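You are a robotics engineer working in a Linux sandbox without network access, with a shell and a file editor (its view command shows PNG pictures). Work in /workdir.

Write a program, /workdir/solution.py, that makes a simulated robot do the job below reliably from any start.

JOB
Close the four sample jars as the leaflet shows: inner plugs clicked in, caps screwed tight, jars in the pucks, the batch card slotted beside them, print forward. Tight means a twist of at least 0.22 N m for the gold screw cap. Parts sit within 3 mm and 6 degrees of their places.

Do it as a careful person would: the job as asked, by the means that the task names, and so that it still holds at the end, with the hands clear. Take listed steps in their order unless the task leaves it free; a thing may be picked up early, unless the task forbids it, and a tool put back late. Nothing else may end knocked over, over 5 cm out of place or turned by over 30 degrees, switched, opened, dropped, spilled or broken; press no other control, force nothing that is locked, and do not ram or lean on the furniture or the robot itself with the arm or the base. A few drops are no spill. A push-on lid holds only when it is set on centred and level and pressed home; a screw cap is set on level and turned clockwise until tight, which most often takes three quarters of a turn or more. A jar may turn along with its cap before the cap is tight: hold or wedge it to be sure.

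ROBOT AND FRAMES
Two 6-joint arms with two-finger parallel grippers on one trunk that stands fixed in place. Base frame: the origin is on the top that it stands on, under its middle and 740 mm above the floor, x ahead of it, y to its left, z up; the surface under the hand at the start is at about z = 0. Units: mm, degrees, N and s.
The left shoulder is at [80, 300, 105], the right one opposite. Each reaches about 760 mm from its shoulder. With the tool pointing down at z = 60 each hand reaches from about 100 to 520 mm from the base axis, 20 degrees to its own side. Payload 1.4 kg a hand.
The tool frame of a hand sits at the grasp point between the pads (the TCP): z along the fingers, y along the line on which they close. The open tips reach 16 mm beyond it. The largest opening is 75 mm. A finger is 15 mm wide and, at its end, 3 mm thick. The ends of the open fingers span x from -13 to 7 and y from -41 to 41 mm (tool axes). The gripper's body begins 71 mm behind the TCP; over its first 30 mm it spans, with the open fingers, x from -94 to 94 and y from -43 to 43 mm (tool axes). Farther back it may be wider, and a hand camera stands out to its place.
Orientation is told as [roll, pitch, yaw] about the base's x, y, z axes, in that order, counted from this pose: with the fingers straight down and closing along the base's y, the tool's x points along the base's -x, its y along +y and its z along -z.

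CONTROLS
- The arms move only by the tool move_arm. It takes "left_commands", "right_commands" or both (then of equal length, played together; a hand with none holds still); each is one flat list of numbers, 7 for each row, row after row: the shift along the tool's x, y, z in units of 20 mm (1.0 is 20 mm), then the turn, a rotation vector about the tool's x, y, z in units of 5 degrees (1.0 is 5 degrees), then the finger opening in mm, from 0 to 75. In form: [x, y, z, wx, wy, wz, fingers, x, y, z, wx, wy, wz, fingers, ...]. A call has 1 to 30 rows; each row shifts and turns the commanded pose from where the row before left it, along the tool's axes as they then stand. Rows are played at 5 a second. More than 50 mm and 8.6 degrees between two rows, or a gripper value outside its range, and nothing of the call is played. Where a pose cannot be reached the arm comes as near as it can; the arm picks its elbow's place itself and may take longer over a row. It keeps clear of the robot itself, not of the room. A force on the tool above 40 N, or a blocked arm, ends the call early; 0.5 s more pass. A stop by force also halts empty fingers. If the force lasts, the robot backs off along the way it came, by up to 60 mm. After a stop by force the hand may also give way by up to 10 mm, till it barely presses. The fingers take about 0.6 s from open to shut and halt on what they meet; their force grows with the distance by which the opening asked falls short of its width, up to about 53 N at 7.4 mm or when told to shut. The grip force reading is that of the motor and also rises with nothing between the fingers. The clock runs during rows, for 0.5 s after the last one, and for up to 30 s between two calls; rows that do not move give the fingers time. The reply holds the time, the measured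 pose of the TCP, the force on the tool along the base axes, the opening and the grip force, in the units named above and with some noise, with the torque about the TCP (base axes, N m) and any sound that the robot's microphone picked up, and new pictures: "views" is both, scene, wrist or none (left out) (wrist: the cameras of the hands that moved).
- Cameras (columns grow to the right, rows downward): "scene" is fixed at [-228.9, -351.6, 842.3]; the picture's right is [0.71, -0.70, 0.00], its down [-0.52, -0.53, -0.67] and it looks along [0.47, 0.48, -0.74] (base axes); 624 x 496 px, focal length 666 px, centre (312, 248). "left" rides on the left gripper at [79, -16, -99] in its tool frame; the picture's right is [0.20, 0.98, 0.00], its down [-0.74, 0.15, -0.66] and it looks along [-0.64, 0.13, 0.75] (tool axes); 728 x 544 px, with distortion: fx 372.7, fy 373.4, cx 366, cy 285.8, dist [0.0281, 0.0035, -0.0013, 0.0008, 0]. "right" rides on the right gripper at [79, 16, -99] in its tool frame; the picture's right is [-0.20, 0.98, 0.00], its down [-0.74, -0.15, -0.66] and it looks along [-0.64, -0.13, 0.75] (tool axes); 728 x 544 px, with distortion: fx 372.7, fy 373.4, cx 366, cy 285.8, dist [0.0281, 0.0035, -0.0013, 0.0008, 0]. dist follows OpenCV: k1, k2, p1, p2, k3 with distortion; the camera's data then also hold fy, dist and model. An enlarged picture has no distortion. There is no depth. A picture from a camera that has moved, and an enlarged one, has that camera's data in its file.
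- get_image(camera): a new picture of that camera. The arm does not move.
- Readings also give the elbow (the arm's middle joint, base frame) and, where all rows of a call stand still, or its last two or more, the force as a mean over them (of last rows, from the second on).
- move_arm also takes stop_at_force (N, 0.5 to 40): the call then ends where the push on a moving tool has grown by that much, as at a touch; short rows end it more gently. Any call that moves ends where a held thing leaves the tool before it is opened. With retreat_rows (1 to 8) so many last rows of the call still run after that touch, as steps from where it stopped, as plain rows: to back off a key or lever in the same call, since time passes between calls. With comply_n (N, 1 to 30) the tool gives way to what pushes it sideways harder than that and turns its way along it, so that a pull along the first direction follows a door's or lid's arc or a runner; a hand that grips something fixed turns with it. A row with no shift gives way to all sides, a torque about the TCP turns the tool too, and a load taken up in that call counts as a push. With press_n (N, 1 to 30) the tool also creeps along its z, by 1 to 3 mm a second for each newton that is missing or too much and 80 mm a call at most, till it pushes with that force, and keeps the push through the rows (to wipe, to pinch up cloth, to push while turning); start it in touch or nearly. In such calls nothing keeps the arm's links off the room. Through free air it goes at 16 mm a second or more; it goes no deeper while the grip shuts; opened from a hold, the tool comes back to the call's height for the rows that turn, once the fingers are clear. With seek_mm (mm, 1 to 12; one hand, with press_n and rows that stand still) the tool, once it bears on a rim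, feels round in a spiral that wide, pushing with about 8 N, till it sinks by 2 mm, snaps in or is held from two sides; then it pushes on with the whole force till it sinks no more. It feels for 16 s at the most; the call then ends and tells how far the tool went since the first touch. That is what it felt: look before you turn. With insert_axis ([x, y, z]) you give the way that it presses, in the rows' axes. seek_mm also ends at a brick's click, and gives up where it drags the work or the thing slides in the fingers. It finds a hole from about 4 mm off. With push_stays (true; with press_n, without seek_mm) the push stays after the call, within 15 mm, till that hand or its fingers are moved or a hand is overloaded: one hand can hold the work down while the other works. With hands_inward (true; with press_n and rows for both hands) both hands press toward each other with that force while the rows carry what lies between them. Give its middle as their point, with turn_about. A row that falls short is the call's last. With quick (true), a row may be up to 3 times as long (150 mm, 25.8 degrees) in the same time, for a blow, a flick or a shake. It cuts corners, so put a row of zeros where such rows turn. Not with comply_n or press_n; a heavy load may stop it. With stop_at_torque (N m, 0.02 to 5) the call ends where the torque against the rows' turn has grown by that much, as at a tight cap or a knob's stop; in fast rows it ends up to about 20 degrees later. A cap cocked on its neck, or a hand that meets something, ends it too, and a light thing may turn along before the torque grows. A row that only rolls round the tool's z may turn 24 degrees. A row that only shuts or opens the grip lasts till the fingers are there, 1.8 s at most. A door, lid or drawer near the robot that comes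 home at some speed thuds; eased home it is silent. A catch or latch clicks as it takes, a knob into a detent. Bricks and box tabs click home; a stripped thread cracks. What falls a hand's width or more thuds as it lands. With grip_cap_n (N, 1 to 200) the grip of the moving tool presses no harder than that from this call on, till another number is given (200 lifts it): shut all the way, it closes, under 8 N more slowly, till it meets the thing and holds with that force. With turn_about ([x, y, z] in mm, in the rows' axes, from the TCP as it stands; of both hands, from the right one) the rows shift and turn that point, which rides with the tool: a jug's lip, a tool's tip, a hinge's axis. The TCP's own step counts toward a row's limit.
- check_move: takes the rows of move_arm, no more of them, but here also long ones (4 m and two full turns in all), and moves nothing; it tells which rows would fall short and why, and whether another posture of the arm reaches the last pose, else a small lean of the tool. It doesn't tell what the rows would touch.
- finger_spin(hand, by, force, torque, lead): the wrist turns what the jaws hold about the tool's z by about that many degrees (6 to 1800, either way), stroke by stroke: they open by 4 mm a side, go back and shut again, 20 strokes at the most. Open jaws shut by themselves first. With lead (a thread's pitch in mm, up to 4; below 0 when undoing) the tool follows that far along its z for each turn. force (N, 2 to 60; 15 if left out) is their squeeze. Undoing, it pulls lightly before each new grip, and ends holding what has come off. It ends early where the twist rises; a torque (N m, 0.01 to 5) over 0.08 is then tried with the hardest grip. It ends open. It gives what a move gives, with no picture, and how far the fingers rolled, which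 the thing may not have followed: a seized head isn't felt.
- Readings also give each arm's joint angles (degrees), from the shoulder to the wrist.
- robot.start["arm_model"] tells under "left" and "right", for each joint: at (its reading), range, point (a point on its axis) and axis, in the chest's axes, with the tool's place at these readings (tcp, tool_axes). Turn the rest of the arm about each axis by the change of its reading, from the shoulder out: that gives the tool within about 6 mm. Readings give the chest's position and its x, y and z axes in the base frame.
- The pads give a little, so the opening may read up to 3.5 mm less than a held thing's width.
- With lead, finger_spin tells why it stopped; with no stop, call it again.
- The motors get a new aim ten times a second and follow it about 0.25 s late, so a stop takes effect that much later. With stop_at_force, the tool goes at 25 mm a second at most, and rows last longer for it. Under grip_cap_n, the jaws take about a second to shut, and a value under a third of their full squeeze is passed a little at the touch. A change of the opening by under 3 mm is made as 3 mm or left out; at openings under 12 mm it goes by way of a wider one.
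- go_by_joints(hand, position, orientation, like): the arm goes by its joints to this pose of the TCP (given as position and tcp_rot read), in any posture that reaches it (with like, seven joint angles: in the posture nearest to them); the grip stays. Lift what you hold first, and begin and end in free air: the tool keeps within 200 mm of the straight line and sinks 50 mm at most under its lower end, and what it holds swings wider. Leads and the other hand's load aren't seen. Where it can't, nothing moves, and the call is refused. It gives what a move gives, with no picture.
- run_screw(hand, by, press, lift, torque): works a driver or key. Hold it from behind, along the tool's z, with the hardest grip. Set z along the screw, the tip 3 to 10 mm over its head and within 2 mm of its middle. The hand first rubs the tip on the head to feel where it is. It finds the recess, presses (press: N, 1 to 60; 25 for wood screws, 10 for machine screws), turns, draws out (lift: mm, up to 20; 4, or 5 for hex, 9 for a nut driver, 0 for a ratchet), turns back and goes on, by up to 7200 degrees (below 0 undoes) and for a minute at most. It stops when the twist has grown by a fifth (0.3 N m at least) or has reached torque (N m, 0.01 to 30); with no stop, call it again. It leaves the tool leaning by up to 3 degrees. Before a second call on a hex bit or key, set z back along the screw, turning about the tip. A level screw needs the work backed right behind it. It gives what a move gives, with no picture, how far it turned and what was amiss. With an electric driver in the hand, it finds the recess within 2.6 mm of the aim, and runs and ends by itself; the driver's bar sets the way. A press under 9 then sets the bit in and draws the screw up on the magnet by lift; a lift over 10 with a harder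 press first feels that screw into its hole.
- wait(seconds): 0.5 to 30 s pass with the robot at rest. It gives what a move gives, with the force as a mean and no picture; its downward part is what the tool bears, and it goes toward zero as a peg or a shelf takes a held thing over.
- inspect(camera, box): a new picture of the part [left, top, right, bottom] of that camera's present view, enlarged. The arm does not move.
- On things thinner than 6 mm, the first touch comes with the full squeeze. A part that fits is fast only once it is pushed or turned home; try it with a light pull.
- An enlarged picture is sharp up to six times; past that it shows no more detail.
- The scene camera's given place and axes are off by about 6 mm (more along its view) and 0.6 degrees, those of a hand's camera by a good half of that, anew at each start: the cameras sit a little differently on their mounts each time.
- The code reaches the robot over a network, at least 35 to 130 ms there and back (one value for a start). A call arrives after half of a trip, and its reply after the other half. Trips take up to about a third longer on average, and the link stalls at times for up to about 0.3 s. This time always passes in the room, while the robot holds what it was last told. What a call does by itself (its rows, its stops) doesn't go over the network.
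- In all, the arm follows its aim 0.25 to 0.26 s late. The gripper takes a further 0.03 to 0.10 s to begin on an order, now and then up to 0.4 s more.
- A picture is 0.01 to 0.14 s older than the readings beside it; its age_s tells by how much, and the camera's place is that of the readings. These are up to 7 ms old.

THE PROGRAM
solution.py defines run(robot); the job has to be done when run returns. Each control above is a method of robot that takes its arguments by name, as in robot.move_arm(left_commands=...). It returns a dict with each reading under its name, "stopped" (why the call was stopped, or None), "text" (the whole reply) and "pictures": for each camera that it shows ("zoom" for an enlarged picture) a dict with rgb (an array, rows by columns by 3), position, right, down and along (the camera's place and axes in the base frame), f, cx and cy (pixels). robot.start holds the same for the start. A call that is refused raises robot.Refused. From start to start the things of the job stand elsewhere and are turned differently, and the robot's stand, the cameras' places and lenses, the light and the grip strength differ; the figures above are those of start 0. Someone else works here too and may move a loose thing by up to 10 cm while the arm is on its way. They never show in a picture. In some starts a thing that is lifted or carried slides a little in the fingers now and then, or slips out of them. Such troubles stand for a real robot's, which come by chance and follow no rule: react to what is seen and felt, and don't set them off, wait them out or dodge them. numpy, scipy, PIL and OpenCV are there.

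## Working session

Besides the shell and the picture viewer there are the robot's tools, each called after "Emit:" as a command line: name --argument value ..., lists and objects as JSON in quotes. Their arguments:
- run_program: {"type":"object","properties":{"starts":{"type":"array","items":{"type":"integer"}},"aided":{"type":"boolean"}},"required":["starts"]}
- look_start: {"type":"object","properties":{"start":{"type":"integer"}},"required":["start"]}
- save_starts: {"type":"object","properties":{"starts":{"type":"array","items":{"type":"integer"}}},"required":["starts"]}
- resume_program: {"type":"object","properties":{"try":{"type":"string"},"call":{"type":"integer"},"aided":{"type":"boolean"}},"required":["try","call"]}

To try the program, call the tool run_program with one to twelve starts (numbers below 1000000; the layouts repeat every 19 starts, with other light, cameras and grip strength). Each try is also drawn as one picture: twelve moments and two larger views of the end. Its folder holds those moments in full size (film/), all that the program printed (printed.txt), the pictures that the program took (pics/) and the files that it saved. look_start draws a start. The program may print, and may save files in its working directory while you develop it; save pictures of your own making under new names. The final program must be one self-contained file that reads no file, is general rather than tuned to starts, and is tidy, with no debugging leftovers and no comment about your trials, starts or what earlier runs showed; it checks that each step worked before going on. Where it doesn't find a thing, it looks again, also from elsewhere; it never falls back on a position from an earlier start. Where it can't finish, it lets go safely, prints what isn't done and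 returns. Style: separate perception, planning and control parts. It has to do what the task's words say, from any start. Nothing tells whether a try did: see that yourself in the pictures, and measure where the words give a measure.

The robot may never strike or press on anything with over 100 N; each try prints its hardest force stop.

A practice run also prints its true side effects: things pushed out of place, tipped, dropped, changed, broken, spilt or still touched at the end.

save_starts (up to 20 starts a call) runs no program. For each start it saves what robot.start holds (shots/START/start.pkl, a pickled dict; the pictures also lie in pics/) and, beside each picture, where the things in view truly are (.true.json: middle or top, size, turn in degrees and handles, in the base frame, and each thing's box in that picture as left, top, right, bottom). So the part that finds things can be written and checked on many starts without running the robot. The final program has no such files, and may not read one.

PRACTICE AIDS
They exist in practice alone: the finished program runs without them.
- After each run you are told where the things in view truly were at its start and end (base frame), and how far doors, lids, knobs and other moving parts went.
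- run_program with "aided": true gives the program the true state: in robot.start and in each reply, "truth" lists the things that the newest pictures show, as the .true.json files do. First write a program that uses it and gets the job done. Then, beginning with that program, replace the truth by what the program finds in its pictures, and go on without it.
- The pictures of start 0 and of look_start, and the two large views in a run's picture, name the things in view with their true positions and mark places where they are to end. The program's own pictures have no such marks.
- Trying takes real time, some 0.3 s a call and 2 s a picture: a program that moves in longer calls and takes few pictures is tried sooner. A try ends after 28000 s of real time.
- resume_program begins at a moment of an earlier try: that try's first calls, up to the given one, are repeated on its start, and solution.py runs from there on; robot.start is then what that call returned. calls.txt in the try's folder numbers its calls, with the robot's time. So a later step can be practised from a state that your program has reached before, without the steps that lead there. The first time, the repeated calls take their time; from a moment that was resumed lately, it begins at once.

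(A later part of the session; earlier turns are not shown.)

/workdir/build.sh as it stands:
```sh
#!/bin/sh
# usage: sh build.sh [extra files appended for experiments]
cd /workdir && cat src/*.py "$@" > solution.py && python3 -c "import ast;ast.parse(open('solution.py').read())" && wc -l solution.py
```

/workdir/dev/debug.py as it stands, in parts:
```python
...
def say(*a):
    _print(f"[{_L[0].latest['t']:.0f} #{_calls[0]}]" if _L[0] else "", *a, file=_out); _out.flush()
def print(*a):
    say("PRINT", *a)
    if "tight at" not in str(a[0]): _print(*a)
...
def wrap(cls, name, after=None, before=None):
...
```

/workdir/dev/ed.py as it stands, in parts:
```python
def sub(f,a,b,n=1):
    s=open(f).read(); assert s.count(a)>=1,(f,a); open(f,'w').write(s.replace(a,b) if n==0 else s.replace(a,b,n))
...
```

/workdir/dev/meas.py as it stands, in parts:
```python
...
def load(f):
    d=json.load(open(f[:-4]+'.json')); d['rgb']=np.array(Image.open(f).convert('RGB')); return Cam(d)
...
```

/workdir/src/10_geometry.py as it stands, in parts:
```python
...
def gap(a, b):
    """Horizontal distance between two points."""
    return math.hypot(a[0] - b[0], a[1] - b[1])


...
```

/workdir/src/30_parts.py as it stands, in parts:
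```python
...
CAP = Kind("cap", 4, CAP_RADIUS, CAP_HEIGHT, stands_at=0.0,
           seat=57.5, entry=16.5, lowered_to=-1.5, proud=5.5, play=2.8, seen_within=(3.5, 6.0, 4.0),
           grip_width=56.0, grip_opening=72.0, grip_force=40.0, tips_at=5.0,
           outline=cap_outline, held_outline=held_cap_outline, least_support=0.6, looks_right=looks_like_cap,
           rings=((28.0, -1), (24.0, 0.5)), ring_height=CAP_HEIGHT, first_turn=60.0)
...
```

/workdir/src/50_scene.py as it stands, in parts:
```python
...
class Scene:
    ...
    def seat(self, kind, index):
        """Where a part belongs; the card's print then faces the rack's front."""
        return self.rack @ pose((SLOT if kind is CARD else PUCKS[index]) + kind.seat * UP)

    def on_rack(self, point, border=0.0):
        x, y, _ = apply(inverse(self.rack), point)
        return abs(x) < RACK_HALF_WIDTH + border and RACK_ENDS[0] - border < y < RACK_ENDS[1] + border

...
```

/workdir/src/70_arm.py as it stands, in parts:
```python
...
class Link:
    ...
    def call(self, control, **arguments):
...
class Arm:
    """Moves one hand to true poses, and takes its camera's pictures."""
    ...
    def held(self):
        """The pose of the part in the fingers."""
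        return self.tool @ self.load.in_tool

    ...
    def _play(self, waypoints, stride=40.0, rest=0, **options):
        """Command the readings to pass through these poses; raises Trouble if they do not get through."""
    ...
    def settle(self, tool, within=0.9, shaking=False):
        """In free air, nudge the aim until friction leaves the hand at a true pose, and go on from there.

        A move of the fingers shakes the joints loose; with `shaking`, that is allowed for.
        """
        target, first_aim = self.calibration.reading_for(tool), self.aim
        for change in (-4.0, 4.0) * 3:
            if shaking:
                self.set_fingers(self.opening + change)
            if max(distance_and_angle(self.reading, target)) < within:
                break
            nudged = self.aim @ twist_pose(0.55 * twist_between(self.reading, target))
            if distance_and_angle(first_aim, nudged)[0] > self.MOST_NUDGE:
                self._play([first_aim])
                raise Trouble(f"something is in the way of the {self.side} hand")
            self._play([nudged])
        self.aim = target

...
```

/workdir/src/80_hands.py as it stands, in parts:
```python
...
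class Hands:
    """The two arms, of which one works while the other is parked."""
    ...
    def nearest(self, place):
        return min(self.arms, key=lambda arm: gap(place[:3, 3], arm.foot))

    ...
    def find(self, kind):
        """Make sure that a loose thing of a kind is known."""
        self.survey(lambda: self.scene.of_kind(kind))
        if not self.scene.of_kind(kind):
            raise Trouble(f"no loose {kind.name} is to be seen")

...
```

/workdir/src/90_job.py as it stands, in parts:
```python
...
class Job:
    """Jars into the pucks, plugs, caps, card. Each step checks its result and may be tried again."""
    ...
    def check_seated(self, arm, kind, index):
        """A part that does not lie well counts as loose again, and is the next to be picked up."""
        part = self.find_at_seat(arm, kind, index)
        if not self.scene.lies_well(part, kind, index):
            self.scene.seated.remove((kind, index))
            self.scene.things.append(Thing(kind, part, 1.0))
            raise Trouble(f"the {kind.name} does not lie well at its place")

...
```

```bash
cd /workdir/dev && cat ed.py && cat > e1.py <<'EOF'
from ed import *
sub(A,'''                self._play([first_aim])
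''','''                self._play([first_aim])
                self.aim = self.reading
''')
EOF
python3 e1.py; python3 - <<'EOF'
import pickle,glob
LOG=pickle.load(open('/workdir/runs/049_start134/log.pkl','rb'))[1]
for n in range(289,300):
    c,a,r=LOG[n-1]; print(n,c,len(a.get('left_commands',[]))//7,r.get('t'),r.get('left_position'),r.get('left_width'),[l for l in r['text'].splitlines() if 'heard' in l or 'stopped' in l])
EOF
ls /workdir/runs/049_start134/ | head -30; cat /workdir/shots/100/pics/000_scene.true.json | head -50
```

```text
def sub(f,a,b,n=1):
    s=open(f).read(); assert s.count(a)>=1,(f,a); open(f,'w').write(s.replace(a,b) if n==0 else s.replace(a,b,n))
def between(f,a,b,new):
    s=open(f).read(); i=s.index(a); j=s.index(b,i) if b else len(s); open(f,'w').write(s[:i]+new+s[j:])
G,V,K,C,S,P,A,H,J=[f'/workdir/src/{n}.py' for n in '10_geometry 20_vision 30_parts 40_calibration 50_scene 60_planning 70_arm 80_hands 90_job'.split()]
D='/workdir/dev/debug.py'
289 move_arm 2 438.0 [266.1, 559.2, 40.8] 56.6 []
290 move_arm 2 440.0 [265.5, 559.2, 40.5] 43.4 []
291 move_arm 2 441.0 [265.2, 558.7, 49.3] 43.4 []
292 check_move 14 None None None []
293 move_arm 23 445.6 [421.0, 280.8, 108.8] 32.8 ['stopped in row 19 (left hand): the held thing left the tool; the commanded pose is now the measured one']
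294 move_arm 2 446.8 [421.1, 280.8, 108.8] 44.8 []
295 move_arm 4 448.3 [421.0, 281.2, 122.6] 44.8 []
296 check_move 6 None None None []
297 move_arm 5 450.3 [390.8, 283.0, 163.8] 74.8 []
298 get_image 0 None None None []
299 check_move 12 None None None []
calls.txt
dev.txt
film
film.png
log.pkl
o0101_seated_jar.jpg
o0115_held.jpg
o0127_seated_jar.jpg
o0153_seated_jar.jpg
o0180_seated_jar.jpg
o0206_seated_plug.jpg
o0236_seated_plug.jpg
o0268_seated_plug.jpg
o0331_seated_plug.jpg
o0368_seated_cap.jpg
o0416_seated_cap.jpg
o0449_seated_cap.jpg
o0498_seated_cap.jpg
o0531_seated_cap.jpg
o0581_seated_cap.jpg
o0607_seated_cap.jpg
o0653_seated_cap.jpg
o0657_confirm.jpg
o0659_confirm.jpg
o0666_held.jpg
o0668_held.jpg
o0670_held.jpg
o0691_seated_card.jpg
pics
printed.txt
{"time_s": 0.0, "things": [{"name": "sample jar", "centre": [201.0, 360.0, 21.0], "size": [54.0, 54.0, 41.0], "yaw": -113.0, "tilt": 0, "foot_top_z": [0.0, 41.0], "box": [285, 296, 310, 323]}, {"name": "sample jar", "centre": [342.0, 305.0, 21.0], "size": [54.0, 54.0, 41.0], "yaw": 46.0, "tilt": 0, "foot_top_z": [0.0, 41.0], "box": [289, 236, 314, 252]}, {"name": "sample jar", "centre": [224.0, 206.0, 21.0], "size": [54.0, 54.0, 41.0], "yaw": -101.0, "tilt": 0, "foot_top_z": [0.0, 41.0], "box": [356, 263, 375, 289]}, {"name": "sample jar", "centre": [301.0, 146.0, 21.0], "size": [54.0, 54.0, 41.0], "yaw": 1.0, "tilt": 0, "foot_top_z": [0.0, 41.0], "box": [363, 222, 389, 248]}, {"name": "batch card", "centre": [500.0, -28.0, 47.0], "size": [60.0, 2.0, 70.0], "yaw": -115.0, "tilt": 0, "foot_top_z": [12.0, 82.0], "box": [404, 117, 436, 133]}, {"name": "white inner plug", "centre": [224.0, 517.0, 24.0], "size": [44.0, 44.0, 7.0], "yaw": -82.0, "tilt": 0, "foot_top_z": [20.0, 27.0], "box": [211, 311, 233, 333]}, {"name":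 "gold screw cap", "centre": [216.0, 55.0, 11.0], "size": [56.0, 56.0, 21.0], "yaw": 166.0, "tilt": 0, "foot_top_z": [0.0, 21.0], "box": [415, 245, 443, 272]}, {"name": "white inner plug", "centre": [234.0, 452.0, 24.0], "size": [44.0, 44.0, 7.0], "yaw": -82.0, "tilt": 0, "foot_top_z": [20.0, 27.0], "box": [240, 297, 262, 319]}, {"name": "gold screw cap", "centre": [222.0, -83.0, 11.0], "size": [56.0, 56.0, 21.0], "yaw": -132.0, "tilt": 0, "foot_top_z": [0.0, 21.0], "box": [472, 222, 500, 249]}, {"name": "white inner plug", "centre": [290.0, 526.0, 24.0], "size": [44.0, 44.0, 7.0], "yaw": -82.0, "tilt": 0, "foot_top_z": [20.0, 27.0], "box": [199, 284, 220, 305]}, {"name": "gold screw cap", "centre": [330.0, 38.0, 11.0], "size": [56.0, 56.0, 21.0], "yaw": -89.0, "tilt": 0, "foot_top_z": [0.0, 21.0], "box": [403, 195, 430, 222]}, {"name": "white inner plug", "centre": [299.0, 461.0, 24.0], "size": [44.0, 44.0, 7.0], "yaw": -82.0, "tilt": 0, "foot_top_z": [20.0, 27.0], "box": [227, 270, 248, 291]}, {"name": "gold screw cap", "centre": [314.0, -104.0, 11.0], "size": [56.0, 56.0, 21.0], "yaw": 172.0, "tilt": 0, "foot_top_z": [0.0, 21.0], "box": [464, 183, 492, 209]}, {"name": "leaflet", "centre": [659.0, 280.0, 133.0], "size": [420.0, 193.0, 265.0], "yaw": -110.0, "tilt": 0, "foot_top_z": [0.0, 265.0], "box": [148, 18, 370, 154]}, {"name": "plug board", "centre": [262.0, 489.0, 10.0], "size": [132.0, 132.0, 20.0], "yaw": -82.0, "tilt": 0, "foot_top_z": [0.0, 20.0], "box": [191, 262, 273, 344]}, {"name": "card stand", "centre": [500.0, -28.0, 14.0], "size": [84.0, 44.0, 28.0], "yaw": -115.0, "tilt": 0, "foot_top_z": [0.0, 28.0], "box": [396, 126, 433, 147]}]}
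```

```bash
cd /workdir/dev && cat > x_drop.py <<'EOF'


# ---- dev only: let go of each part once, somewhere on its way, and see whether the program copes
import random as _random
_rng = _random.Random(); _drop = dict(left=None, armed=False, seeded=False)
DROP_KINDS = ("jar", "plug", "cap", "card")
def _arm_drop(j, what, *a):
    if not _drop["seeded"]:
        _rng.seed(str(j.link.robot.start["left_position"]) + "a"); _drop["seeded"] = True
    _drop["armed"] = any(k in what for k in DROP_KINDS) and _rng.random() < (0.4 if "jar" in what else 0.8); _drop["left"] = None
wrap(Job, "attempt", before=_arm_drop)
def _taken(r, h, arm, *a):
    if _drop["armed"]: _drop["left"] = _rng.randint(3, 26); _drop["armed"] = False
wrap(Hands, "take", _taken)
wrap(Hands, "lower_into", before=lambda *a: _drop.update(left=None))
_send0 = Arm._send
def _send(self, control, rows, **o):
    if control != "move_arm" or not self.load or _drop["left"] is None: return _send0(self, control, rows, **o)
    if _drop["left"] >= len(rows):
        _drop["left"] -= len(rows); return _send0(self, control, rows, **o)
    k, kind = _drop["left"], self.load.kind; _drop["left"] = None
    rows = [list(r) for r in rows[:k + 3]]
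    for r in rows[k:]: r[6] = min(75.0, kind.grip_width + 14.0)
    if len(rows) - k < 3: rows += [[0] * 6 + [rows[-1][6]]] * 2
    reply = _send0(self, control, rows, **o); self.opening = rows[-1][6]
    self.link.call("wait", seconds=2.0)
    self.link.call("get_image", camera="scene"); T = TRUTH["t"]
    self.link.call("get_image", camera=self.side); T = T + [t for t in TRUTH["t"] if t["centre"] not in [u["centre"] for u in T]]
    sc = _drop["scene"]
    known = [t.position for t in sc.things] + [sc.seat(*e)[:3, 3] for e in sc.seated if e[0] is kind]
    T = [t for t in T if t["name"].endswith(kind.name) and all(gap(t["centre"], p) > 8 for p in known)]
    say("DROP", kind.name, "row", k, "held", self.held[:3, 3], "->", [(t["centre"], t["foot_top_z"], t["tilt"], "rack" if sc.on_rack(np.array(t["centre"])) else "") for t in T])
    return dict(reply, stopped="the held thing left the tool")
Arm._send = _send
wrap(Hands, "calibrate", before=lambda h: _drop.update(scene=h.scene))
Job.tighten_cap = lambda self, index: self.check_seated(self.hands.nearest(self.scene.seat(CAP, index)), CAP, index)
Job.TRIES = 3
_survey0 = Hands.survey
def _survey(self, done):
    n0 = len(VIEWS); first = not _drop.get("surveyed"); _drop["surveyed"] = True
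    if not first and _drop.get("failed") == len(self.scene.seated): return
    _survey0(self, lambda: done() or (not first and len(VIEWS) - n0 >= 12))
    if not done(): _drop["failed"] = len(self.scene.seated)
Hands.survey = _survey
def print(*a): say("PRINT", *a)
EOF
cd .. && sh build.sh dev/debug.py dev/x_drop.py
```

```text
2176 solution.py
```

Emit:
run_program --starts '[100,101,102,103,104,105,106,107]' --aided true

```text
start 100: the program ran to its end; ended at 975 s after 755 calls; force stops 0; side effects: sj cap0 is still touched; picture: runs/050_start100/film.png
truly, at the start (base frame, mm): sample jar middle [201.0, 360.0, 21.0], turned -113.0 degrees; sample jar middle [342.0, 305.0, 21.0], turned 46.0 degrees; sample jar middle [224.0, 206.0, 21.0], turned -101.0 degrees; sample jar middle [301.0, 146.0, 21.0], turned 1.0 degrees; batch card middle [500.0, -28.0, 47.0], turned -115.0 degrees; white inner plug middle [224.0, 517.0, 24.0], turned -82.0 degrees; gold screw cap middle [216.0, 55.0, 11.0], turned 166.0 degrees; white inner plug middle [234.0, 452.0, 24.0], turned -82.0 degrees; gold screw cap middle [222.0, -83.0, 11.0], turned -132.0 degrees; white inner plug middle [290.0, 526.0, 24.0], turned -82.0 degrees; gold screw cap middle [330.0, 38.0, 11.0], turned -89.0 degrees; white inner plug middle [299.0, 461.0, 24.0], turned -82.0 degrees; gold screw cap middle [314.0, -104.0, 11.0], turned 172.0 degrees; leaflet middle [659.0, 280.0, 133.0], turned -110.0 degrees; plug board middle [262.0, 489.0, 10.0], turned -82.0 degrees; card stand middle [500.0, -28.0, 14.0], turned -115.0 degrees
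truly, at the end (base frame, mm): sample jar middle [420.0, 333.0, 51.0], turned -10.0 degrees; sample jar middle [420.0, 248.0, 51.0], turned -152.0 degrees; sample jar middle [421.0, 417.0, 51.0], turned 80.0 degrees; batch card middle [420.0, 79.0, 47.0], turned -90.0 degrees; white inner plug middle [421.0, 417.0, 70.0], turned -118.0 degrees; gold screw cap middle [202.0, 447.0, 147.0], turned 29.0 degrees; white inner plug middle [348.0, 446.0, 8.0], turned 96.0 degrees; gold screw cap middle [222.0, -83.0, 11.0], turned -132.0 degrees; white inner plug middle [329.0, 380.0, 4.0], turned -157.0 degrees; gold screw cap middle [330.0, 38.0, 11.0], turned -89.0 degrees; white inner plug middle [273.0, 474.0, 18.0], turned -76.0 degrees; gold screw cap middle [314.0, -104.0, 11.0], turned 172.0 degrees; plug board middle [262.0, 489.0, 10.0], turned -82.0 degrees

start 101: the program ran to its end; ended at 641 s after 452 calls; force stops 0; side effects: none; picture: runs/050_start101/film.png
truly, at the start (base frame, mm): sample jar middle [197.0, 430.0, 21.0], turned -33.0 degrees; sample jar middle [347.0, 325.0, 21.0], turned 60.0 degrees; sample jar middle [167.0, 280.0, 21.0], turned -165.0 degrees; sample jar middle [302.0, 211.0, 21.0], turned -10.0 degrees; batch card middle [429.0, -45.0, 47.0], turned -80.0 degrees; white inner plug middle [297.0, 617.0, 24.0], turned -110.0 degrees; gold screw cap middle [123.0, 176.0, 11.0], turned 46.0 degrees; white inner plug middle [275.0, 554.0, 24.0], turned -110.0 degrees; gold screw cap middle [213.0, -1.0, 11.0], turned -84.0 degrees; white inner plug middle [360.0, 594.0, 24.0], turned -110.0 degrees; gold screw cap middle [229.0, 133.0, 11.0], turned -86.0 degrees; white inner plug middle [337.0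, 532.0, 24.0], turned -110.0 degrees; gold screw cap middle [312.0, 20.0, 11.0], turned -120.0 degrees; leaflet middle [640.0, 380.0, 133.0], turned -96.0 degrees; card stand middle [429.0, -45.0, 14.0], turned -80.0 degrees; plug board middle [316.0, 575.0, 10.0], turned -110.0 degrees
truly, at the end (base frame, mm): sample jar middle [420.0, 381.0, 51.0], turned -35.0 degrees; sample jar middle [421.0, 298.0, 51.0], turned 100.0 degrees; sample jar middle [420.0, 214.0, 51.0], turned 83.0 degrees; sample jar middle [419.0, 466.0, 51.0], turned 44.0 degrees; batch card middle [420.0, 129.0, 47.0], turned -90.0 degrees; gold screw cap middle [123.0, 176.0, 11.0], turned 46.0 degrees; gold screw cap middle [40.0, 88.0, 28.0], turned 176.0 degrees; white inner plug middle [398.0, 536.0, 8.0], turned -114.0 degrees; gold screw cap middle [419.0, 466.0, 70.0], turned -48.0 degrees; white inner plug middle [271.0, 420.0, 4.0], turned 1.0 degrees; gold screw cap middle [420.0, 381.0, 70.0], turned -132.0 degrees; plug board middle [316.0, 575.0, 10.0], turned -110.0 degrees; leaflet middle [640.0, 380.0, 133.0], turned -96.0 degrees

start 102: the program ran to its end; ended at 654 s after 410 calls; force stops 0; side effects: none; picture: runs/050_start102/film.png
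truly, at the start (base frame, mm): sample jar middle [259.0, 249.0, 21.0], turned -90.0 degrees; sample jar middle [338.0, 312.0, 21.0], turned -58.0 degrees; sample jar middle [207.0, 338.0, 21.0], turned 15.0 degrees; sample jar middle [333.0, 142.0, 21.0], turned -53.0 degrees; batch card middle [437.0, -64.0, 47.0], turned -100.0 degrees; white inner plug middle [249.0, 530.0, 24.0], turned -88.0 degrees; gold screw cap middle [106.0, 86.0, 11.0], turned -99.0 degrees; white inner plug middle [252.0, 464.0, 24.0], turned -88.0 degrees; gold screw cap middle [203.0, 49.0, 11.0], turned -43.0 degrees; white inner plug middle [315.0, 532.0, 24.0], turned -88.0 degrees; white inner plug middle [317.0, 466.0, 24.0], turned -88.0 degrees; gold screw cap middle [266.0, -69.0, 11.0], turned 102.0 degrees; plug board middle [283.0, 498.0, 10.0], turned -88.0 degrees; card stand middle [437.0, -64.0, 14.0], turned -100.0 degrees; leaflet middle [661.0, 231.0, 133.0], turned -84.0 degrees
truly, at the end (base frame, mm):

start 103: the program ran to its end; ended at 974 s after 577 calls; force stops 0; side effects: none; picture: runs/050_start103/film.png
truly, at the start (base frame, mm): sample jar middle [121.0, 81.0, 21.0], turned -60.0 degrees; sample jar middle [240.0, 110.0, 21.0], turned -93.0 degrees; sample jar middle [112.0, -8.0, 21.0], turned -103.0 degrees; sample jar middle [226.0, -71.0, 21.0], turned 3.0 degrees; batch card middle [384.0, -273.0, 47.0], turned -69.0 degrees; white inner plug middle [200.0, 343.0, 24.0], turned -103.0 degrees; gold screw cap middle [75.0, -136.0, 11.0], turned -92.0 degrees; white inner plug middle [185.0, 279.0, 24.0], turned -103.0 degrees; gold screw cap middle [151.0, -327.0, 11.0], turned 88.0 degrees; white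 inner plug middle [264.0, 329.0, 24.0], turned -103.0 degrees; gold screw cap middle [228.0, -165.0, 11.0], turned -88.0 degrees; white inner plug middle [250.0, 264.0, 24.0], turned -103.0 degrees; gold screw cap middle [237.0, -312.0, 11.0], turned 169.0 degrees; card stand middle [384.0, -273.0, 14.0], turned -69.0 degrees; plug board middle [225.0, 304.0, 10.0], turned -103.0 degrees; leaflet middle [570.0, 114.0, 133.0], turned -82.0 degrees
truly, at the end (base frame, mm): sample jar middle [370.0, 217.0, 51.0], turned -36.0 degrees; sample jar middle [370.0, 133.0, 51.0], turned -111.0 degrees; sample jar middle [242.0, -121.0, 27.0], turned 75.0 degrees; sample jar middle [370.0, 49.0, 51.0], turned -55.0 degrees; white inner plug middle [200.0, 343.0, 24.0], turned -103.0 degrees; gold screw cap middle [76.0, -138.0, 11.0], turned -92.0 degrees; white inner plug middle [185.0, 279.0, 24.0], turned -103.0 degrees; gold screw cap middle [370.0, 217.0, 70.0], turned -115.0 degrees; gold screw cap middle [370.0, 133.0, 70.0], turned -131.0 degrees; plug board middle [225.0, 304.0, 10.0], turned -103.0 degrees; card stand middle [384.0, -273.0, 14.0], turned -69.0 degrees

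start 104: the program ran to its end; ended at 1138 s after 860 calls; force stops 0; side effects: none; picture: runs/050_start104/film.png
truly, at the start (base frame, mm): sample jar middle [220.0, 300.0, 21.0], turned -97.0 degrees; sample jar middle [327.0, 321.0, 21.0], turned 91.0 degrees; sample jar middle [125.0, 178.0, 21.0], turned 175.0 degrees; sample jar middle [231.0, 213.0, 21.0], turned 2.0 degrees; batch card middle [454.0, -53.0, 47.0], turned -55.0 degrees; white inner plug middle [263.0, 553.0, 24.0], turned -101.0 degrees; gold screw cap middle [174.0, 66.0, 11.0], turned -86.0 degrees; white inner plug middle [251.0, 489.0, 24.0], turned -101.0 degrees; gold screw cap middle [95.0, 42.0, 11.0], turned 0.0 degrees; white inner plug middle [328.0, 541.0, 24.0], turned -101.0 degrees; gold screw cap middle [301.0, 87.0, 11.0], turned -153.0 degrees; white inner plug middle [315.0, 476.0, 24.0], turned -101.0 degrees; gold screw cap middle [214.0, -87.0, 11.0], turned 60.0 degrees; leaflet middle [647.0, 343.0, 133.0], turned -74.0 degrees; plug board middle [289.0, 515.0, 10.0], turned -101.0 degrees; card stand middle [454.0, -53.0, 14.0], turned -55.0 degrees
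truly, at the end (base frame, mm): sample jar middle [420.0, 249.0, 51.0], turned 176.0 degrees; sample jar middle [419.0, 415.0, 51.0], turned 142.0 degrees; sample jar middle [420.0, 164.0, 51.0], turned 157.0 degrees; batch card middle [468.0, 60.0, 7.0], turned -92.0 degrees; gold screw cap middle [420.0, 249.0, 70.0], turned -76.0 degrees; white inner plug middle [419.0, 415.0, 70.0], turned -106.0 degrees; gold screw cap middle [95.0, 42.0, 11.0], turned 0.0 degrees; white inner plug middle [420.0, 415.0, 77.0], turned -129.0 degrees; white inner plug middle [420.0, 333.0, 71.0], turned -125.0 degrees; gold screw cap middle [214.0, -87.0, 11.0], turned 60.0 degrees; plug board middle [289.0, 515.0, 10.0], turned -101.0 degrees

start 105: the program ran to its end; ended at 740 s after 492 calls; force stops 0; side effects: none; picture: runs/050_start105/film.png
truly, at the start (base frame, mm): sample jar middle [191.0, 123.0, 21.0], turned 95.0 degrees; sample jar middle [273.0, 122.0, 21.0], turned 90.0 degrees; sample jar middle [152.0, 19.0, 21.0], turned 18.0 degrees; sample jar middle [328.0, 0.0, 21.0], turned 158.0 degrees; batch card middle [434.0, -208.0, 47.0], turned -64.0 degrees; white inner plug middle [259.0, 414.0, 24.0], turned -106.0 degrees; gold screw cap middle [187.0, -81.0, 11.0], turned -13.0 degrees; white inner plug middle [241.0, 351.0, 24.0], turned -106.0 degrees; gold screw cap middle [190.0, -241.0, 11.0], turned -179.0 degrees; white inner plug middle [322.0, 396.0, 24.0], turned -106.0 degrees; gold screw cap middle [288.0, -92.0, 11.0], turned -89.0 degrees; white inner plug middle [304.0, 333.0, 24.0], turned -106.0 degrees; gold screw cap middle [320.0, -239.0, 11.0], turned -46.0 degrees; card stand middle [434.0, -208.0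, 14.0], turned -64.0 degrees; plug board middle [282.0, 374.0, 10.0], turned -106.0 degrees; leaflet middle [636.0, 56.0, 133.0], turned -83.0 degrees
truly, at the end (base frame, mm): sample jar middle [421.0, 98.0, 51.0], turned 87.0 degrees; sample jar middle [420.0, 267.0, 51.0], turned 145.0 degrees; sample jar middle [420.0, 182.0, 51.0], turned 27.0 degrees; sample jar middle [420.0, 14.0, 51.0], turned 123.0 degrees; batch card middle [476.0, -153.0, 6.0], turned -78.0 degrees; white inner plug middle [367.0, 353.0, 10.0], turned -150.0 degrees; gold screw cap middle [420.0, 267.0, 70.0], turned 24.0 degrees; white inner plug middle [369.0, 386.0, 8.0], turned -179.0 degrees; gold screw cap middle [190.0, -241.0, 11.0], turned -179.0 degrees; white inner plug middle [302.0, 428.0, 12.0], turned -72.0 degrees; gold screw cap middle [320.0, -239.0, 11.0], turned -46.0 degrees; plug board middle [282.0, 374.0, 10.0], turned -106.0 degrees

start 106: the program ran to its end; ended at 659 s after 434 calls; force stops 0; side effects: none; picture: runs/050_start106/film.png
truly, at the start (base frame, mm): sample jar middle [216.0, 39.0, 21.0], turned -74.0 degrees; sample jar middle [326.0, 70.0, 21.0], turned 159.0 degrees; sample jar middle [209.0, -69.0, 21.0], turned -154.0 degrees; sample jar middle [307.0, -28.0, 21.0], turned 45.0 degrees; batch card middle [453.0, -309.0, 47.0], turned -126.0 degrees; white inner plug middle [268.0, 308.0, 24.0], turned -92.0 degrees; gold screw cap middle [251.0, -208.0, 11.0], turned 78.0 degrees; white inner plug middle [266.0, 242.0, 24.0], turned -92.0 degrees; gold screw cap middle [249.0, -378.0, 11.0], turned -13.0 degrees; white inner plug middle [334.0, 306.0, 24.0], turned -92.0 degrees; gold screw cap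 middle [313.0, -110.0, 11.0], turned -93.0 degrees; white inner plug middle [332.0, 240.0, 24.0], turned -92.0 degrees; gold screw cap middle [348.0, -290.0, 11.0], turned 20.0 degrees; card stand middle [453.0, -309.0, 14.0], turned -126.0 degrees; plug board middle [300.0, 274.0, 10.0], turned -92.0 degrees; leaflet middle [668.0, -60.0, 133.0], turned -88.0 degrees
truly, at the end (base frame, mm): sample jar middle [420.0, 166.0, 51.0], turned -70.0 degrees; sample jar middle [420.0, 82.0, 51.0], turned -133.0 degrees; batch card middle [411.0, -262.0, 12.0], turned -115.0 degrees; white inner plug middle [400.0, 274.0, 4.0], turned -122.0 degrees; gold screw cap middle [251.0, -208.0, 11.0], turned 78.0 degrees; gold screw cap middle [249.0, -378.0, 11.0], turned -13.0 degrees; gold screw cap middle [420.0, 166.0, 70.0], turned -86.0 degrees; white inner plug middle [341.0, 255.0, 22.0], turned -84.0 degrees; gold screw cap middle [347.0, -290.0, 11.0], turned 21.0 degrees; plug board middle [300.0, 274.0, 10.0], turned -92.0 degrees; card stand middle [452.0, -309.0, 14.0], turned -126.0 degrees

start 107: the program ran to its end; ended at 767 s after 467 calls; force stops 0; side effects: none; picture: runs/050_start107/film.png
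truly, at the start (base frame, mm): sample jar middle [305.0, 202.0, 21.0], turned -97.0 degrees; sample jar middle [325.0, 110.0, 21.0], turned -38.0 degrees; sample jar middle [170.0, 30.0, 21.0], turned 72.0 degrees; sample jar middle [285.0, 5.0, 21.0], turned 19.0 degrees; batch card middle [537.0, -208.0, 47.0], turned -75.0 degrees; white inner plug middle [193.0, 363.0, 24.0], turned -74.0 degrees; gold screw cap middle [119.0, -160.0, 11.0], turned -34.0 degrees; white inner plug middle [210.0, 300.0, 24.0], turned -74.0 degrees; gold screw cap middle [234.0, -152.0, 11.0], turned -103.0 degrees; white inner plug middle [256.0, 381.0, 24.0], turned -74.0 degrees; gold screw cap middle [328.0, -131.0, 11.0], turned -89.0 degrees; white inner plug middle [274.0, 317.0, 24.0], turned -74.0 degrees; gold screw cap middle [339.0, -244.0, 11.0], turned 64.0 degrees; card stand middle [537.0, -208.0, 14.0], turned -75.0 degrees; plug board middle [233.0, 340.0, 10.0], turned -74.0 degrees; leaflet middle [642.0, 168.0, 133.0], turned -97.0 degrees
truly, at the end (base frame, mm): sample jar middle [419.0, 267.0, 51.0], turned -130.0 degrees; sample jar middle [421.0, 181.0, 51.0], turned 86.0 degrees; batch card middle [466.0, -101.0, 7.0], turned -101.0 degrees; white inner plug middle [195.0, 415.0, 8.0], turned -165.0 degrees; gold screw cap middle [119.0, -160.0, 11.0], turned -34.0 degrees; gold screw cap middle [419.0, 267.0, 70.0], turned -70.0 degrees; white inner plug middle [300.0, 263.0, 4.0], turned 43.0 degrees; gold screw cap middle [421.0, 181.0, 70.0], turned -93.0 degrees; gold screw cap middle [339.0, -244.0, 11.0], turned 64.0 degrees; plug board middle [233.0, 340.0, 10.0], turned -74.0 degrees
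```

```bash
cd /workdir; for s in 100 101 102 103 104 105 106 107; do echo "--- $s"; grep -E "DROP|PRINT|==" runs/050_start$s/dev.txt | grep -v "lost the" | awk '/==/{h=$0; next} {print}' | sed -e 's/^\[[0-9]* #/[/' -e 's/PRINT //' -e 's/ is to be seen//' | uniq -f1 | cut -c1-150; done
```

```text
--- 100
[133] DROP jar row 3 held [259.9 333.1 104.6] -> [([127.0, 318.0, 21.0], [0.0, 41.0], 180, '')]
[141] the jar of puck 4: no hand gets at a jar
[180] the jar of puck 4: no loose jar
[201] DROP plug row 9 held [419.5 415.4  88.5] -> [([341.0, 448.0, 9.0], [-2.0, 21.0], 20, ''), ([273.0, 474.0, 18.0], [3.0, 33.0], 22, '')]
[266] the plug of puck 2: a plug was no longer where it had been seen
[284] DROP plug row 9 held [407.1 367.2  88.7] -> [([348.0, 446.0, 8.0], [-1.0, 18.0], 16, ''), ([299.0, 364.0, 4.0], [0.0, 7.0], 180, ''), ([273.0, 4
[332] the plug of puck 2: no loose plug
[334] the plug of puck 3: no loose plug
[356] DROP cap row 12 held [393.4 221.   85.7] -> [([281.0, 175.0, 11.0], [0.0, 21.0], 180, '')]
[437] the cap of puck 1: the cap did not go down into its place
[755] Not done: the jar of puck 4 (no loose jar)
[755] Not done: the plug of puck 2 (no loose plug)
[755] Not done: the plug of puck 3 (no loose plug)
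[755] Not done: the cap of puck 1 (the cap did not go down into its place)
--- 101
[187] DROP plug row 18 held [413.1 404.6  98.2] -> [([297.0, 617.0, 24.0], [20.0, 27.0], 0, ''), ([420.0, 466.0, 70.0], [66.0, 73.0], 0, 'rack'), ([36
[258] DROP plug row 5 held [428.2 455.5  86.1] -> [([420.0, 383.0, 70.0], [66.0, 73.0], 0, 'rack'), ([420.0, 466.0, 70.0], [66.0, 73.0], 0, 'rack'), (
[306] the plug of puck 3: no loose plug
[310] the plug of puck 4: no loose plug
[358] DROP cap row 15 held [413.7 226.2  90.9] -> [([57.0, 87.0, 28.0], [-8.0, 64.0], 90, ''), ([419.0, 466.0, 70.0], [60.0, 81.0], 0, 'rack'), ([312.
[452] Not done: the plug of puck 3 (no loose plug)
[452] Not done: the plug of puck 4 (no loose plug)
--- 102
[41] DROP jar row 3 held [401.9 384.7  61.4] -> [([241.0, 376.0, 21.0], [0.0, 41.0], 180, '')]
[97] DROP jar row 0 held [348.4 172.2  57.8] -> [([241.0, 376.0, 21.0], [0.0, 41.0], 180, ''), ([293.0, 154.0, 21.0], [0.0, 41.0], 0, '')]
[151] DROP jar row 3 held [257.9 333.2  87.2] -> [([241.0, 376.0, 21.0], [0.0, 41.0], 180, ''), ([203.0, 337.0, 50.0], [29.0, 70.0], 0, '')]
[193] the jar of puck 3: no loose jar
[197] the jar of puck 4: no loose jar
[283] DROP cap row 4 held [284.6  91.7  75.9] -> [([203.0, 49.0, 11.0], [0.0, 21.0], 0, '')]
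[355] DROP card row 9 held [422.4  81.4  55. ] -> [([437.0, -64.0, 47.0], [12.0, 82.0], 0, '')]
[404] the batch card: no loose card
[410] Not done: the jar of puck 3 (no loose jar)
[410] Not done: the jar of puck 4 (no loose jar)
[410] Not done: the batch card (no loose card)
--- 103
[133] DROP jar row 14 held [377.3  49.1  57.5] -> [([112.0, -8.0, 21.0], [0.0, 41.0], 0, ''), ([355.0, 32.0, 62.0], [41.0, 82.0], 0, 'rack')]
[164] the jar of puck 3: something is in the way of the left hand
[202] DROP jar row 14 held [379.3 -38.7  58.2] -> [([243.0, -120.0, 27.0], [-5.0, 59.0], 90, ''), ([370.0, 49.0, 51.0], [30.0, 71.0], 0, 'rack')]
[254] the jar of puck 4: no loose jar
[351] DROP cap row 5 held [367.8 -44.2  92.6] -> [([75.0, -136.0, 11.0], [0.0, 21.0], 0, ''), ([151.0, -327.0, 11.0], [0.0, 21.0], 0, ''), ([285.0, -1
[454] DROP cap row 0 held [  97.1 -128.5   78.9] -> [([76.0, -138.0, 11.0], [0.0, 21.0], 0, ''), ([285.0, -121.0, 30.0], [-6.0, 66.0], 113, ''), ([237
[502] the batch card: a card was no longer where it had been seen
[524] DROP card row 1 held [ 383.  -123.2   37.7] -> [([368.0, -123.0, 47.0], [12.0, 82.0], 4, 'rack')]
[573] the batch card: no loose card
[577] Not done: the jar of puck 3 (something is in the way of the left hand)
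[577] Not done: the jar of puck 4 (no loose jar)
[577] Not done: the batch card (no loose card)
--- 104
[182] DROP plug row 11 held [418.2 331.7  88.7] -> [([419.0, 333.0, 71.0], [67.0, 74.0], 0, 'rack')]
[233] the plug of puck 2: the plug did not go down into its place
[344] DROP plug row 11 held [429.  338.7 100.7] -> [([413.0, 406.0, 77.0], [73.0, 80.0], 0, 'rack'), ([420.0, 333.0, 71.0], [67.0, 74.0], 0, 'rack')]
[392] the plug of puck 4: no loose plug
[460] the cap of puck 1: something is in the way of the left hand
[592] the cap of puck 1: the cap did not go down into its place
[747] DROP cap row 7 held [418.6 247.8  91.2] -> [([151.0, 219.0, 26.0], [0.0, 51.0], 156, '')]
[789] the batch card: a card was no longer where it had been seen
[808] DROP card row 6 held [422.2  78.   45.3] -> [([454.0, -53.0, 47.0], [12.0, 82.0], 0, '')]
[856] the batch card: no loose card
[860] Not done: the plug of puck 2 (the plug did not go down into its place)
[860] Not done: the plug of puck 4 (no loose plug)
[860] Not done: the cap of puck 1 (the cap did not go down into its place)
[860] Not done: the batch card (no loose card)
--- 105
[56] the jar of puck 1: a jar was no longer where it had been seen
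[206] DROP plug row 11 held [424.4 269.8  89.2] -> [([259.0, 414.0, 24.0], [20.0, 27.0], 0, ''), ([363.0, 385.0, 9.0], [-3.0, 21.0], 18, ''), ([302.0,
[275] DROP plug row 7 held [380.7 318.   91.6] -> [([367.0, 353.0, 10.0], [-3.0, 22.0], 22, ''), ([368.0, 386.0, 8.0], [-3.0, 20.0], 16, ''), ([302.0,
[298] the plug of puck 2: a plug was no longer where it had been seen
[312] the plug of puck 2: the fingers met something on their way down
[314] the plug of puck 3: no hand gets at a plug
[343] the plug of puck 3: the fingers met something on their way down
[345] the plug of puck 3: no hand gets at a plug
[377] the plug of puck 4: the fingers met something on their way down
[389] the plug of puck 4: no hand gets at a plug
[437] DROP card row 3 held [ 424.  -111.6   55.3] -> [([476.0, -153.0, 6.0], [0.0, 11.0], 95, '')]
[486] the batch card: no loose card
[492] Not done: the plug of puck 2 (the fingers met something on their way down)
[492] Not done: the plug of puck 3 (no hand gets at a plug)
[492] Not done: the plug of puck 4 (no hand gets at a plug)
[492] Not done: the batch card (no loose card)
--- 106
[192] DROP plug row 6 held [386.6 223.8  92.5] -> [([400.0, 274.0, 4.0], [0.0, 7.0], 180, ''), ([341.0, 255.0, 22.0], [0.0, 43.0], 39, '')]
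[253] DROP plug row 14 held [426.6  88.1  88.9] -> [([400.0, 274.0, 4.0], [0.0, 7.0], 180, ''), ([420.0, 82.0, 71.0], [67.0, 74.0], 0, 'rack'), ([341.
[276] the plug of puck 2: a plug was no longer where it had been seen
[315] the plug of puck 2: no loose plug
[317] the plug of puck 3: no loose plug
[323] the plug of puck 4: no loose plug
[379] DROP card row 2 held [ 453.2 -209.5   54.6] -> [([411.0, -262.0, 12.0], [0.0, 23.0], 82, '')]
[428] the batch card: no loose card
[434] Not done: the plug of puck 2 (no loose plug)
[434] Not done: the plug of puck 3 (no loose plug)
[434] Not done: the plug of puck 4 (no loose plug)
[434] Not done: the batch card (no loose card)
--- 107
[92] the jar of puck 3: a jar was no longer where it had been seen
[112] DROP jar row 10 held [429.2 105.6  63.2] -> [([419.0, 98.0, 51.0], [30.0, 71.0], 0, 'rack'), ([285.0, 5.0, 21.0], [0.0, 41.0], 0, '')]
[139] the jar of puck 3: something is in the way of the left hand
[180] DROP plug row 6 held [388.  286.4  89.1] -> [([193.0, 363.0, 24.0], [20.0, 27.0], 0, ''), ([256.0, 381.0, 24.0], [20.0, 27.0], 0, ''), ([349.0, 
[234] DROP plug row 8 held [404.7 239.1  91.4] -> [([193.0, 363.0, 24.0], [20.0, 27.0], 0, ''), ([300.0, 263.0, 4.0], [0.0, 7.0], 180, '')]
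[294] DROP plug row 18 held [236.4 348.3  87.5] -> [([195.0, 415.0, 8.0], [0.0, 16.0], 168, ''), ([300.0, 263.0, 4.0], [0.0, 7.0], 180, '')]
[336] the plug of puck 4: no loose plug
[412] DROP card row 7 held [435.5 -62.   53.1] -> [([466.0, -101.0, 7.0], [0.0, 14.0], 82, 'rack')]
[461] the batch card: no loose card
[467] Not done: the jar of puck 3 (something is in the way of the left hand)
[467] Not done: the plug of puck 4 (no loose plug)
[467] Not done: the batch card (no loose card)
```

```bash
cd /workdir; for f in $(grep -l "lost the" runs/0[1-4]*/dev.txt); do echo "--- $f"; grep -B4 -A9 "PRINT.*lost the" $f | grep -E "PLAN|stopped|things|confirm|grip w|held" | cut -c1-200 | head -8; done; echo; grep -h "DROP" runs/050_start10[15]/dev.txt | cut -c1-420 | head -8
```

```text
--- runs/024_start8/dev.txt
[405 #396]   confirm plug True 0.89/124 R0.85/94 [258.9 323.2  20. ] moved [-0.  -0.3  0. ] T[264, 329]z[20.0, 27.0]t0y-103
[407 #398]   confirm plug True 0.91/128 r0.81/34 [259.4 322.9  20. ] moved [ 0.5 -0.3  0. ] T[264, 329]z[20.0, 27.0]t0y-103
[415 #405]   grip w 42.9 14.2
[416 #406]    * stopped in row 1 (left hand): the held thing left the tool; the commanded pose is now the measured one
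[422 #411] things cap(89,-149,0) cap(243,-172,0) cap(171,-336,0) cap(258,-319,0) card(402,-273,12) plug(194,335,20) plug(247,259,20) plug(262,322,20)
[422 #477] PLAN left plug [262.3 322.3  20. ] -> [372.9 130.7  66.5] merit 7.8 lean -10 grip [ 1.1  0.  21. ] heading 30 cpu 23.2
[442 #479]   confirm plug True 0.96/133 r0.80/47 [260.9 322.5  20. ] moved [-1.4  0.2  0. ] T[268, 328]z[20.0, 27.0]t0y-93
[443 #481]   confirm plug True 0.96/135 r0.62/13 [261.5 323.   20. ] moved [0.6 0.5 0. ] T[268, 328]z[20.0, 27.0]t0y-93
--- runs/028_start23/dev.txt
[196 #98]   confirm jar True 0.95/133 R0.84/311 [ 273.  -107.4    0. ] moved [0.2 0.2 0. ] T[279, -110]z[0.0, 41.0]t0y-13
[201 #102]   grip w 52.8 30.6
[203 #103]    * stopped in row 4 (right hand): the held thing left the tool; the commanded pose is now the measured one
[208 #108] things cap(288,-203,0) cap(359,-313,0) cap(175,-166,0) cap(185,-290,0) card(464,-301,12) jar(333,16,0) jar(268,-111,0) plug(233,267,20) plug(224,202,20) plug(299,258,20) plug(289,192,20)
[208 #109] PLAN right jar [ 267.6 -111.4    0. ] -> [416.5  -2.8  30. ] merit 12.0 lean 12 grip [-3.5  0.  33.9] heading 0 
[213 #111]   confirm jar True 0.93/132 R0.90/361 [ 267.7 -111.     0. ] moved [0.1 0.4 0. ] T[274, -114]z[0.0, 41.0]t0y-13
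[214 #113]   confirm jar True 0.92/129 R0.84/305 [ 268.  -111.2    0. ] moved [ 0.2 -0.2  0. ] T[274, -114]z[0.0, 41.0]t0y-13
[218 #116]   grip w 52.8 30.7
--- runs/038_start35/dev.txt
[141 #65]   confirm jar True 0.94/130 R0.82/464 [300.5  63.2   0. ] moved [ 0.1 -0.2  0. ] T[300, 65]z[0.0, 41.0]t0y-68
[147 #69]   grip w 52.4 27.1
[149 #72]    * stopped in row 1 (left hand): the held thing left the tool; the commanded pose is now the measured one
[154 #77] things cap(310,-201,0) cap(174,-314,0) cap(208,-204,0) cap(434,-313,0) card(538,-291,12) jar(267,129,0) jar(204,-23,0) jar(321,-50,0) jar(301,69,0) plug(194,264,20) plug(260,263,20) plug(259
[154 #78] PLAN left jar [300.9  69.1   0. ] -> [421.3 164.2  30. ] merit 12.7 lean 12 grip [-3.5  0.  33.9] heading 0 
[160 #80]   confirm jar True 0.89/126 R0.91/629 [301.2  69.1   0. ] moved [ 0.3 -0.1  0. ] T[300, 70]z[0.0, 41.0]t0y-67
[162 #82]   confirm jar True 0.93/129 R0.83/454 [301.  69.   0.] moved [-0.2 -0.1  0. ] T[300, 70]z[0.0, 41.0]t0y-67
[171 #91]   grip w 52.4 27.4
--- runs/039_start43/dev.txt
[102 #56]   confirm jar True 0.92/129 R0.75/251 [225.9 200.4   0. ] moved [ 0.5 -0.1  0. ] T[224, 206]z[0.0, 41.0]t0y-101
[111 #65]   grip w 52.5 26.2
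[114 #68]    * stopped in row 4 (left hand): the held thing left the tool; the commanded pose is now the measured one
[119 #73] things cap(218,50,0) cap(333,34,0) cap(226,-89,0) cap(317,-109,0) card(504,-31,12) jar(342,300,0) jar(201,355,0) jar(233,196,0) plug(224,512,20) plug(299,456,20) plug(233,446,20) plug(289,52
[119 #74] PLAN left jar [232.9 196.    0. ] -> [420.9 328.1  30. ] merit 12.4 lean 12 grip [-3.5  0.  33.9] heading -30 
[124 #76]   confirm jar True 0.91/129 R0.87/283 [233.1 196.3   0. ] moved [0.2 0.3 0. ] T[231, 201]z[0.0, 41.0]t0y-96
[125 #78]   confirm jar True 0.95/133 R0.68/134 [233.4 196.1   0. ] moved [ 0.3 -0.2  0. ] T[231, 201]z[0.0, 41.0]t0y-96
[130 #81]   grip w 52.8 26.2
--- runs/039_start52/dev.txt
[242 #156]   confirm plug True 0.92/129 R0.83/53 [251.8 460.9  20. ] moved [ 0.8 -0.3  0. ] T[244, 460]z[20.0, 27.0]t0y-112
[246 #159]   grip w 43.2 9.2
[250 #162]    * stopped in row 5 (left hand): the held thing left the tool; the commanded pose is now the measured one
[265 #173] things cap(115,82,0) cap(210,-97,0) cap(220,91,0) cap(348,-4,0) card(509,-55,12) plug(313,436,20) plug(276,522,20) plug(338,496,20)
[265 #174] PLAN left plug [312.6 435.5  20. ] -> [426.7 414.1  66.5] merit 10.1 lean 12 grip [-3.5  0.  20.6] heading 0 
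[270 #176]   confirm plug True 0.97/136 R0.83/100 [313.4 434.6  20. ] moved [ 0.8 -0.9  0. ] T[306, 434]z[20.0, 27.0]t0y-112
[272 #178]   confirm plug True 0.92/129 R0.78/47 [313.9 434.4  20. ] moved [ 0.5 -0.1  0. ] T[306, 434]z[20.0, 27.0]t0y-112
[276 #181]   grip w 43.5 13.6
--- runs/049_start134/dev.txt
[428 #279]   confirm plug True 0.89/125 r0.00/0 [266.6 565.3  20. ] moved [-0.8 -0.1  0. ] T[266, 564]z[20.0, 27.0]t0y-67
[440 #290]   grip w 43.4 9.7
[446 #293]    * stopped in row 19 (left hand): the held thing left the tool; the commanded pose is now the measured one
[456 #301] things cap(140,193,0) cap(240,80,0) cap(138,-5,0) cap(354,29,0) card(497,-3,12) plug(318,272,0)
[456 #302] PLAN left plug [318.1 272.3   0. ] -> [422.4 216.3  66.5] merit 13.5 lean 12 grip [-3.5  0.  20.8] heading 0 
[462 #304]   confirm plug True 0.93/130 R0.80/245 [317.9 272.1   0. ] moved [-0.2 -0.2  0. ] T[316, 270]z[0.0, 7.0]t0y-25
[464 #306]   confirm plug True 0.83/116 R0.77/144 [317.9 271.9   0. ] moved [-0.  -0.2  0. ] T[316, 270]z[0.0, 7.0]t0y-25
[475 #316]   grip w 43.4 9.8
--- runs/049_start149/dev.txt
[426 #268]   confirm plug True 0.82/115 R0.76/62 [194.  262.6  20. ] moved [ 0.  -0.1  0. ] T[193, 264]z[20.0, 27.0]t0y-90
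[432 #273]   grip w 43.0 14.9
[437 #276]    * stopped in row 6 (left hand): the held thing left the tool; the commanded pose is now the measured one
[442 #281] things cap(311,-201,0) cap(176,-315,0) cap(210,-204,0) cap(436,-313,0) card(540,-291,12) plug(197,263,20)
[442 #282] PLAN left plug [197.2 263.4  20. ] -> [421.6 -87.7  66.5] merit 5.4 lean 33 grip [-7.4  0.  20.4] heading 30 
[446 #284]   confirm plug True 0.95/132 R0.80/106 [197.8 262.2  20. ] moved [ 0.6 -1.2  0. ] T[196, 265]z[20.0, 27.0]t0y-87
[448 #286]   confirm plug True 0.84/117 r0.69/64 [197.  263.2  20. ] moved [-0.8  1.   0. ] T[196, 265]z[20.0, 27.0]t0y-87
[453 #289]   grip w 43.0 15.3

[265 #187] DROP plug row 18 held [413.1 404.6  98.2] -> [([297.0, 617.0, 24.0], [20.0, 27.0], 0, ''), ([420.0, 466.0, 70.0], [66.0, 73.0], 0, 'rack'), ([360.0, 594.0, 24.0], [20.0, 27.0], 0, ''), ([271.0, 420.0, 4.0], [0.0, 7.0], 180, '')]
[357 #258] DROP plug row 5 held [428.2 455.5  86.1] -> [([420.0, 383.0, 70.0], [66.0, 73.0], 0, 'rack'), ([420.0, 466.0, 70.0], [66.0, 73.0], 0, 'rack'), ([398.0, 536.0, 8.0], [-3.0, 20.0], 17, 'rack'), ([271.0, 420.0, 4.0], [0.0, 7.0], 180, '')]
[522 #358] DROP cap row 15 held [413.7 226.2  90.9] -> [([57.0, 87.0, 28.0], [-8.0, 64.0], 90, ''), ([419.0, 466.0, 70.0], [60.0, 81.0], 0, 'rack'), ([312.0, 11.0, 11.0], [0.0, 21.0], 0, ''), ([54.0, 87.0, 28.0], [-9.0, 65.0], 90, '')]
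[302 #206] DROP plug row 11 held [424.4 269.8  89.2] -> [([259.0, 414.0, 24.0], [20.0, 27.0], 0, ''), ([363.0, 385.0, 9.0], [-3.0, 21.0], 18, ''), ([302.0, 428.0, 12.0], [8.0, 15.0], 0, ''), ([304.0, 333.0, 24.0], [20.0, 27.0], 0, '')]
[388 #275] DROP plug row 7 held [380.7 318.   91.6] -> [([367.0, 353.0, 10.0], [-3.0, 22.0], 22, ''), ([368.0, 386.0, 8.0], [-3.0, 20.0], 16, ''), ([302.0, 428.0, 12.0], [8.0, 15.0], 0, '')]
[629 #437] DROP card row 3 held [ 424.  -111.6   55.3] -> [([476.0, -153.0, 6.0], [0.0, 11.0], 95, '')]
```

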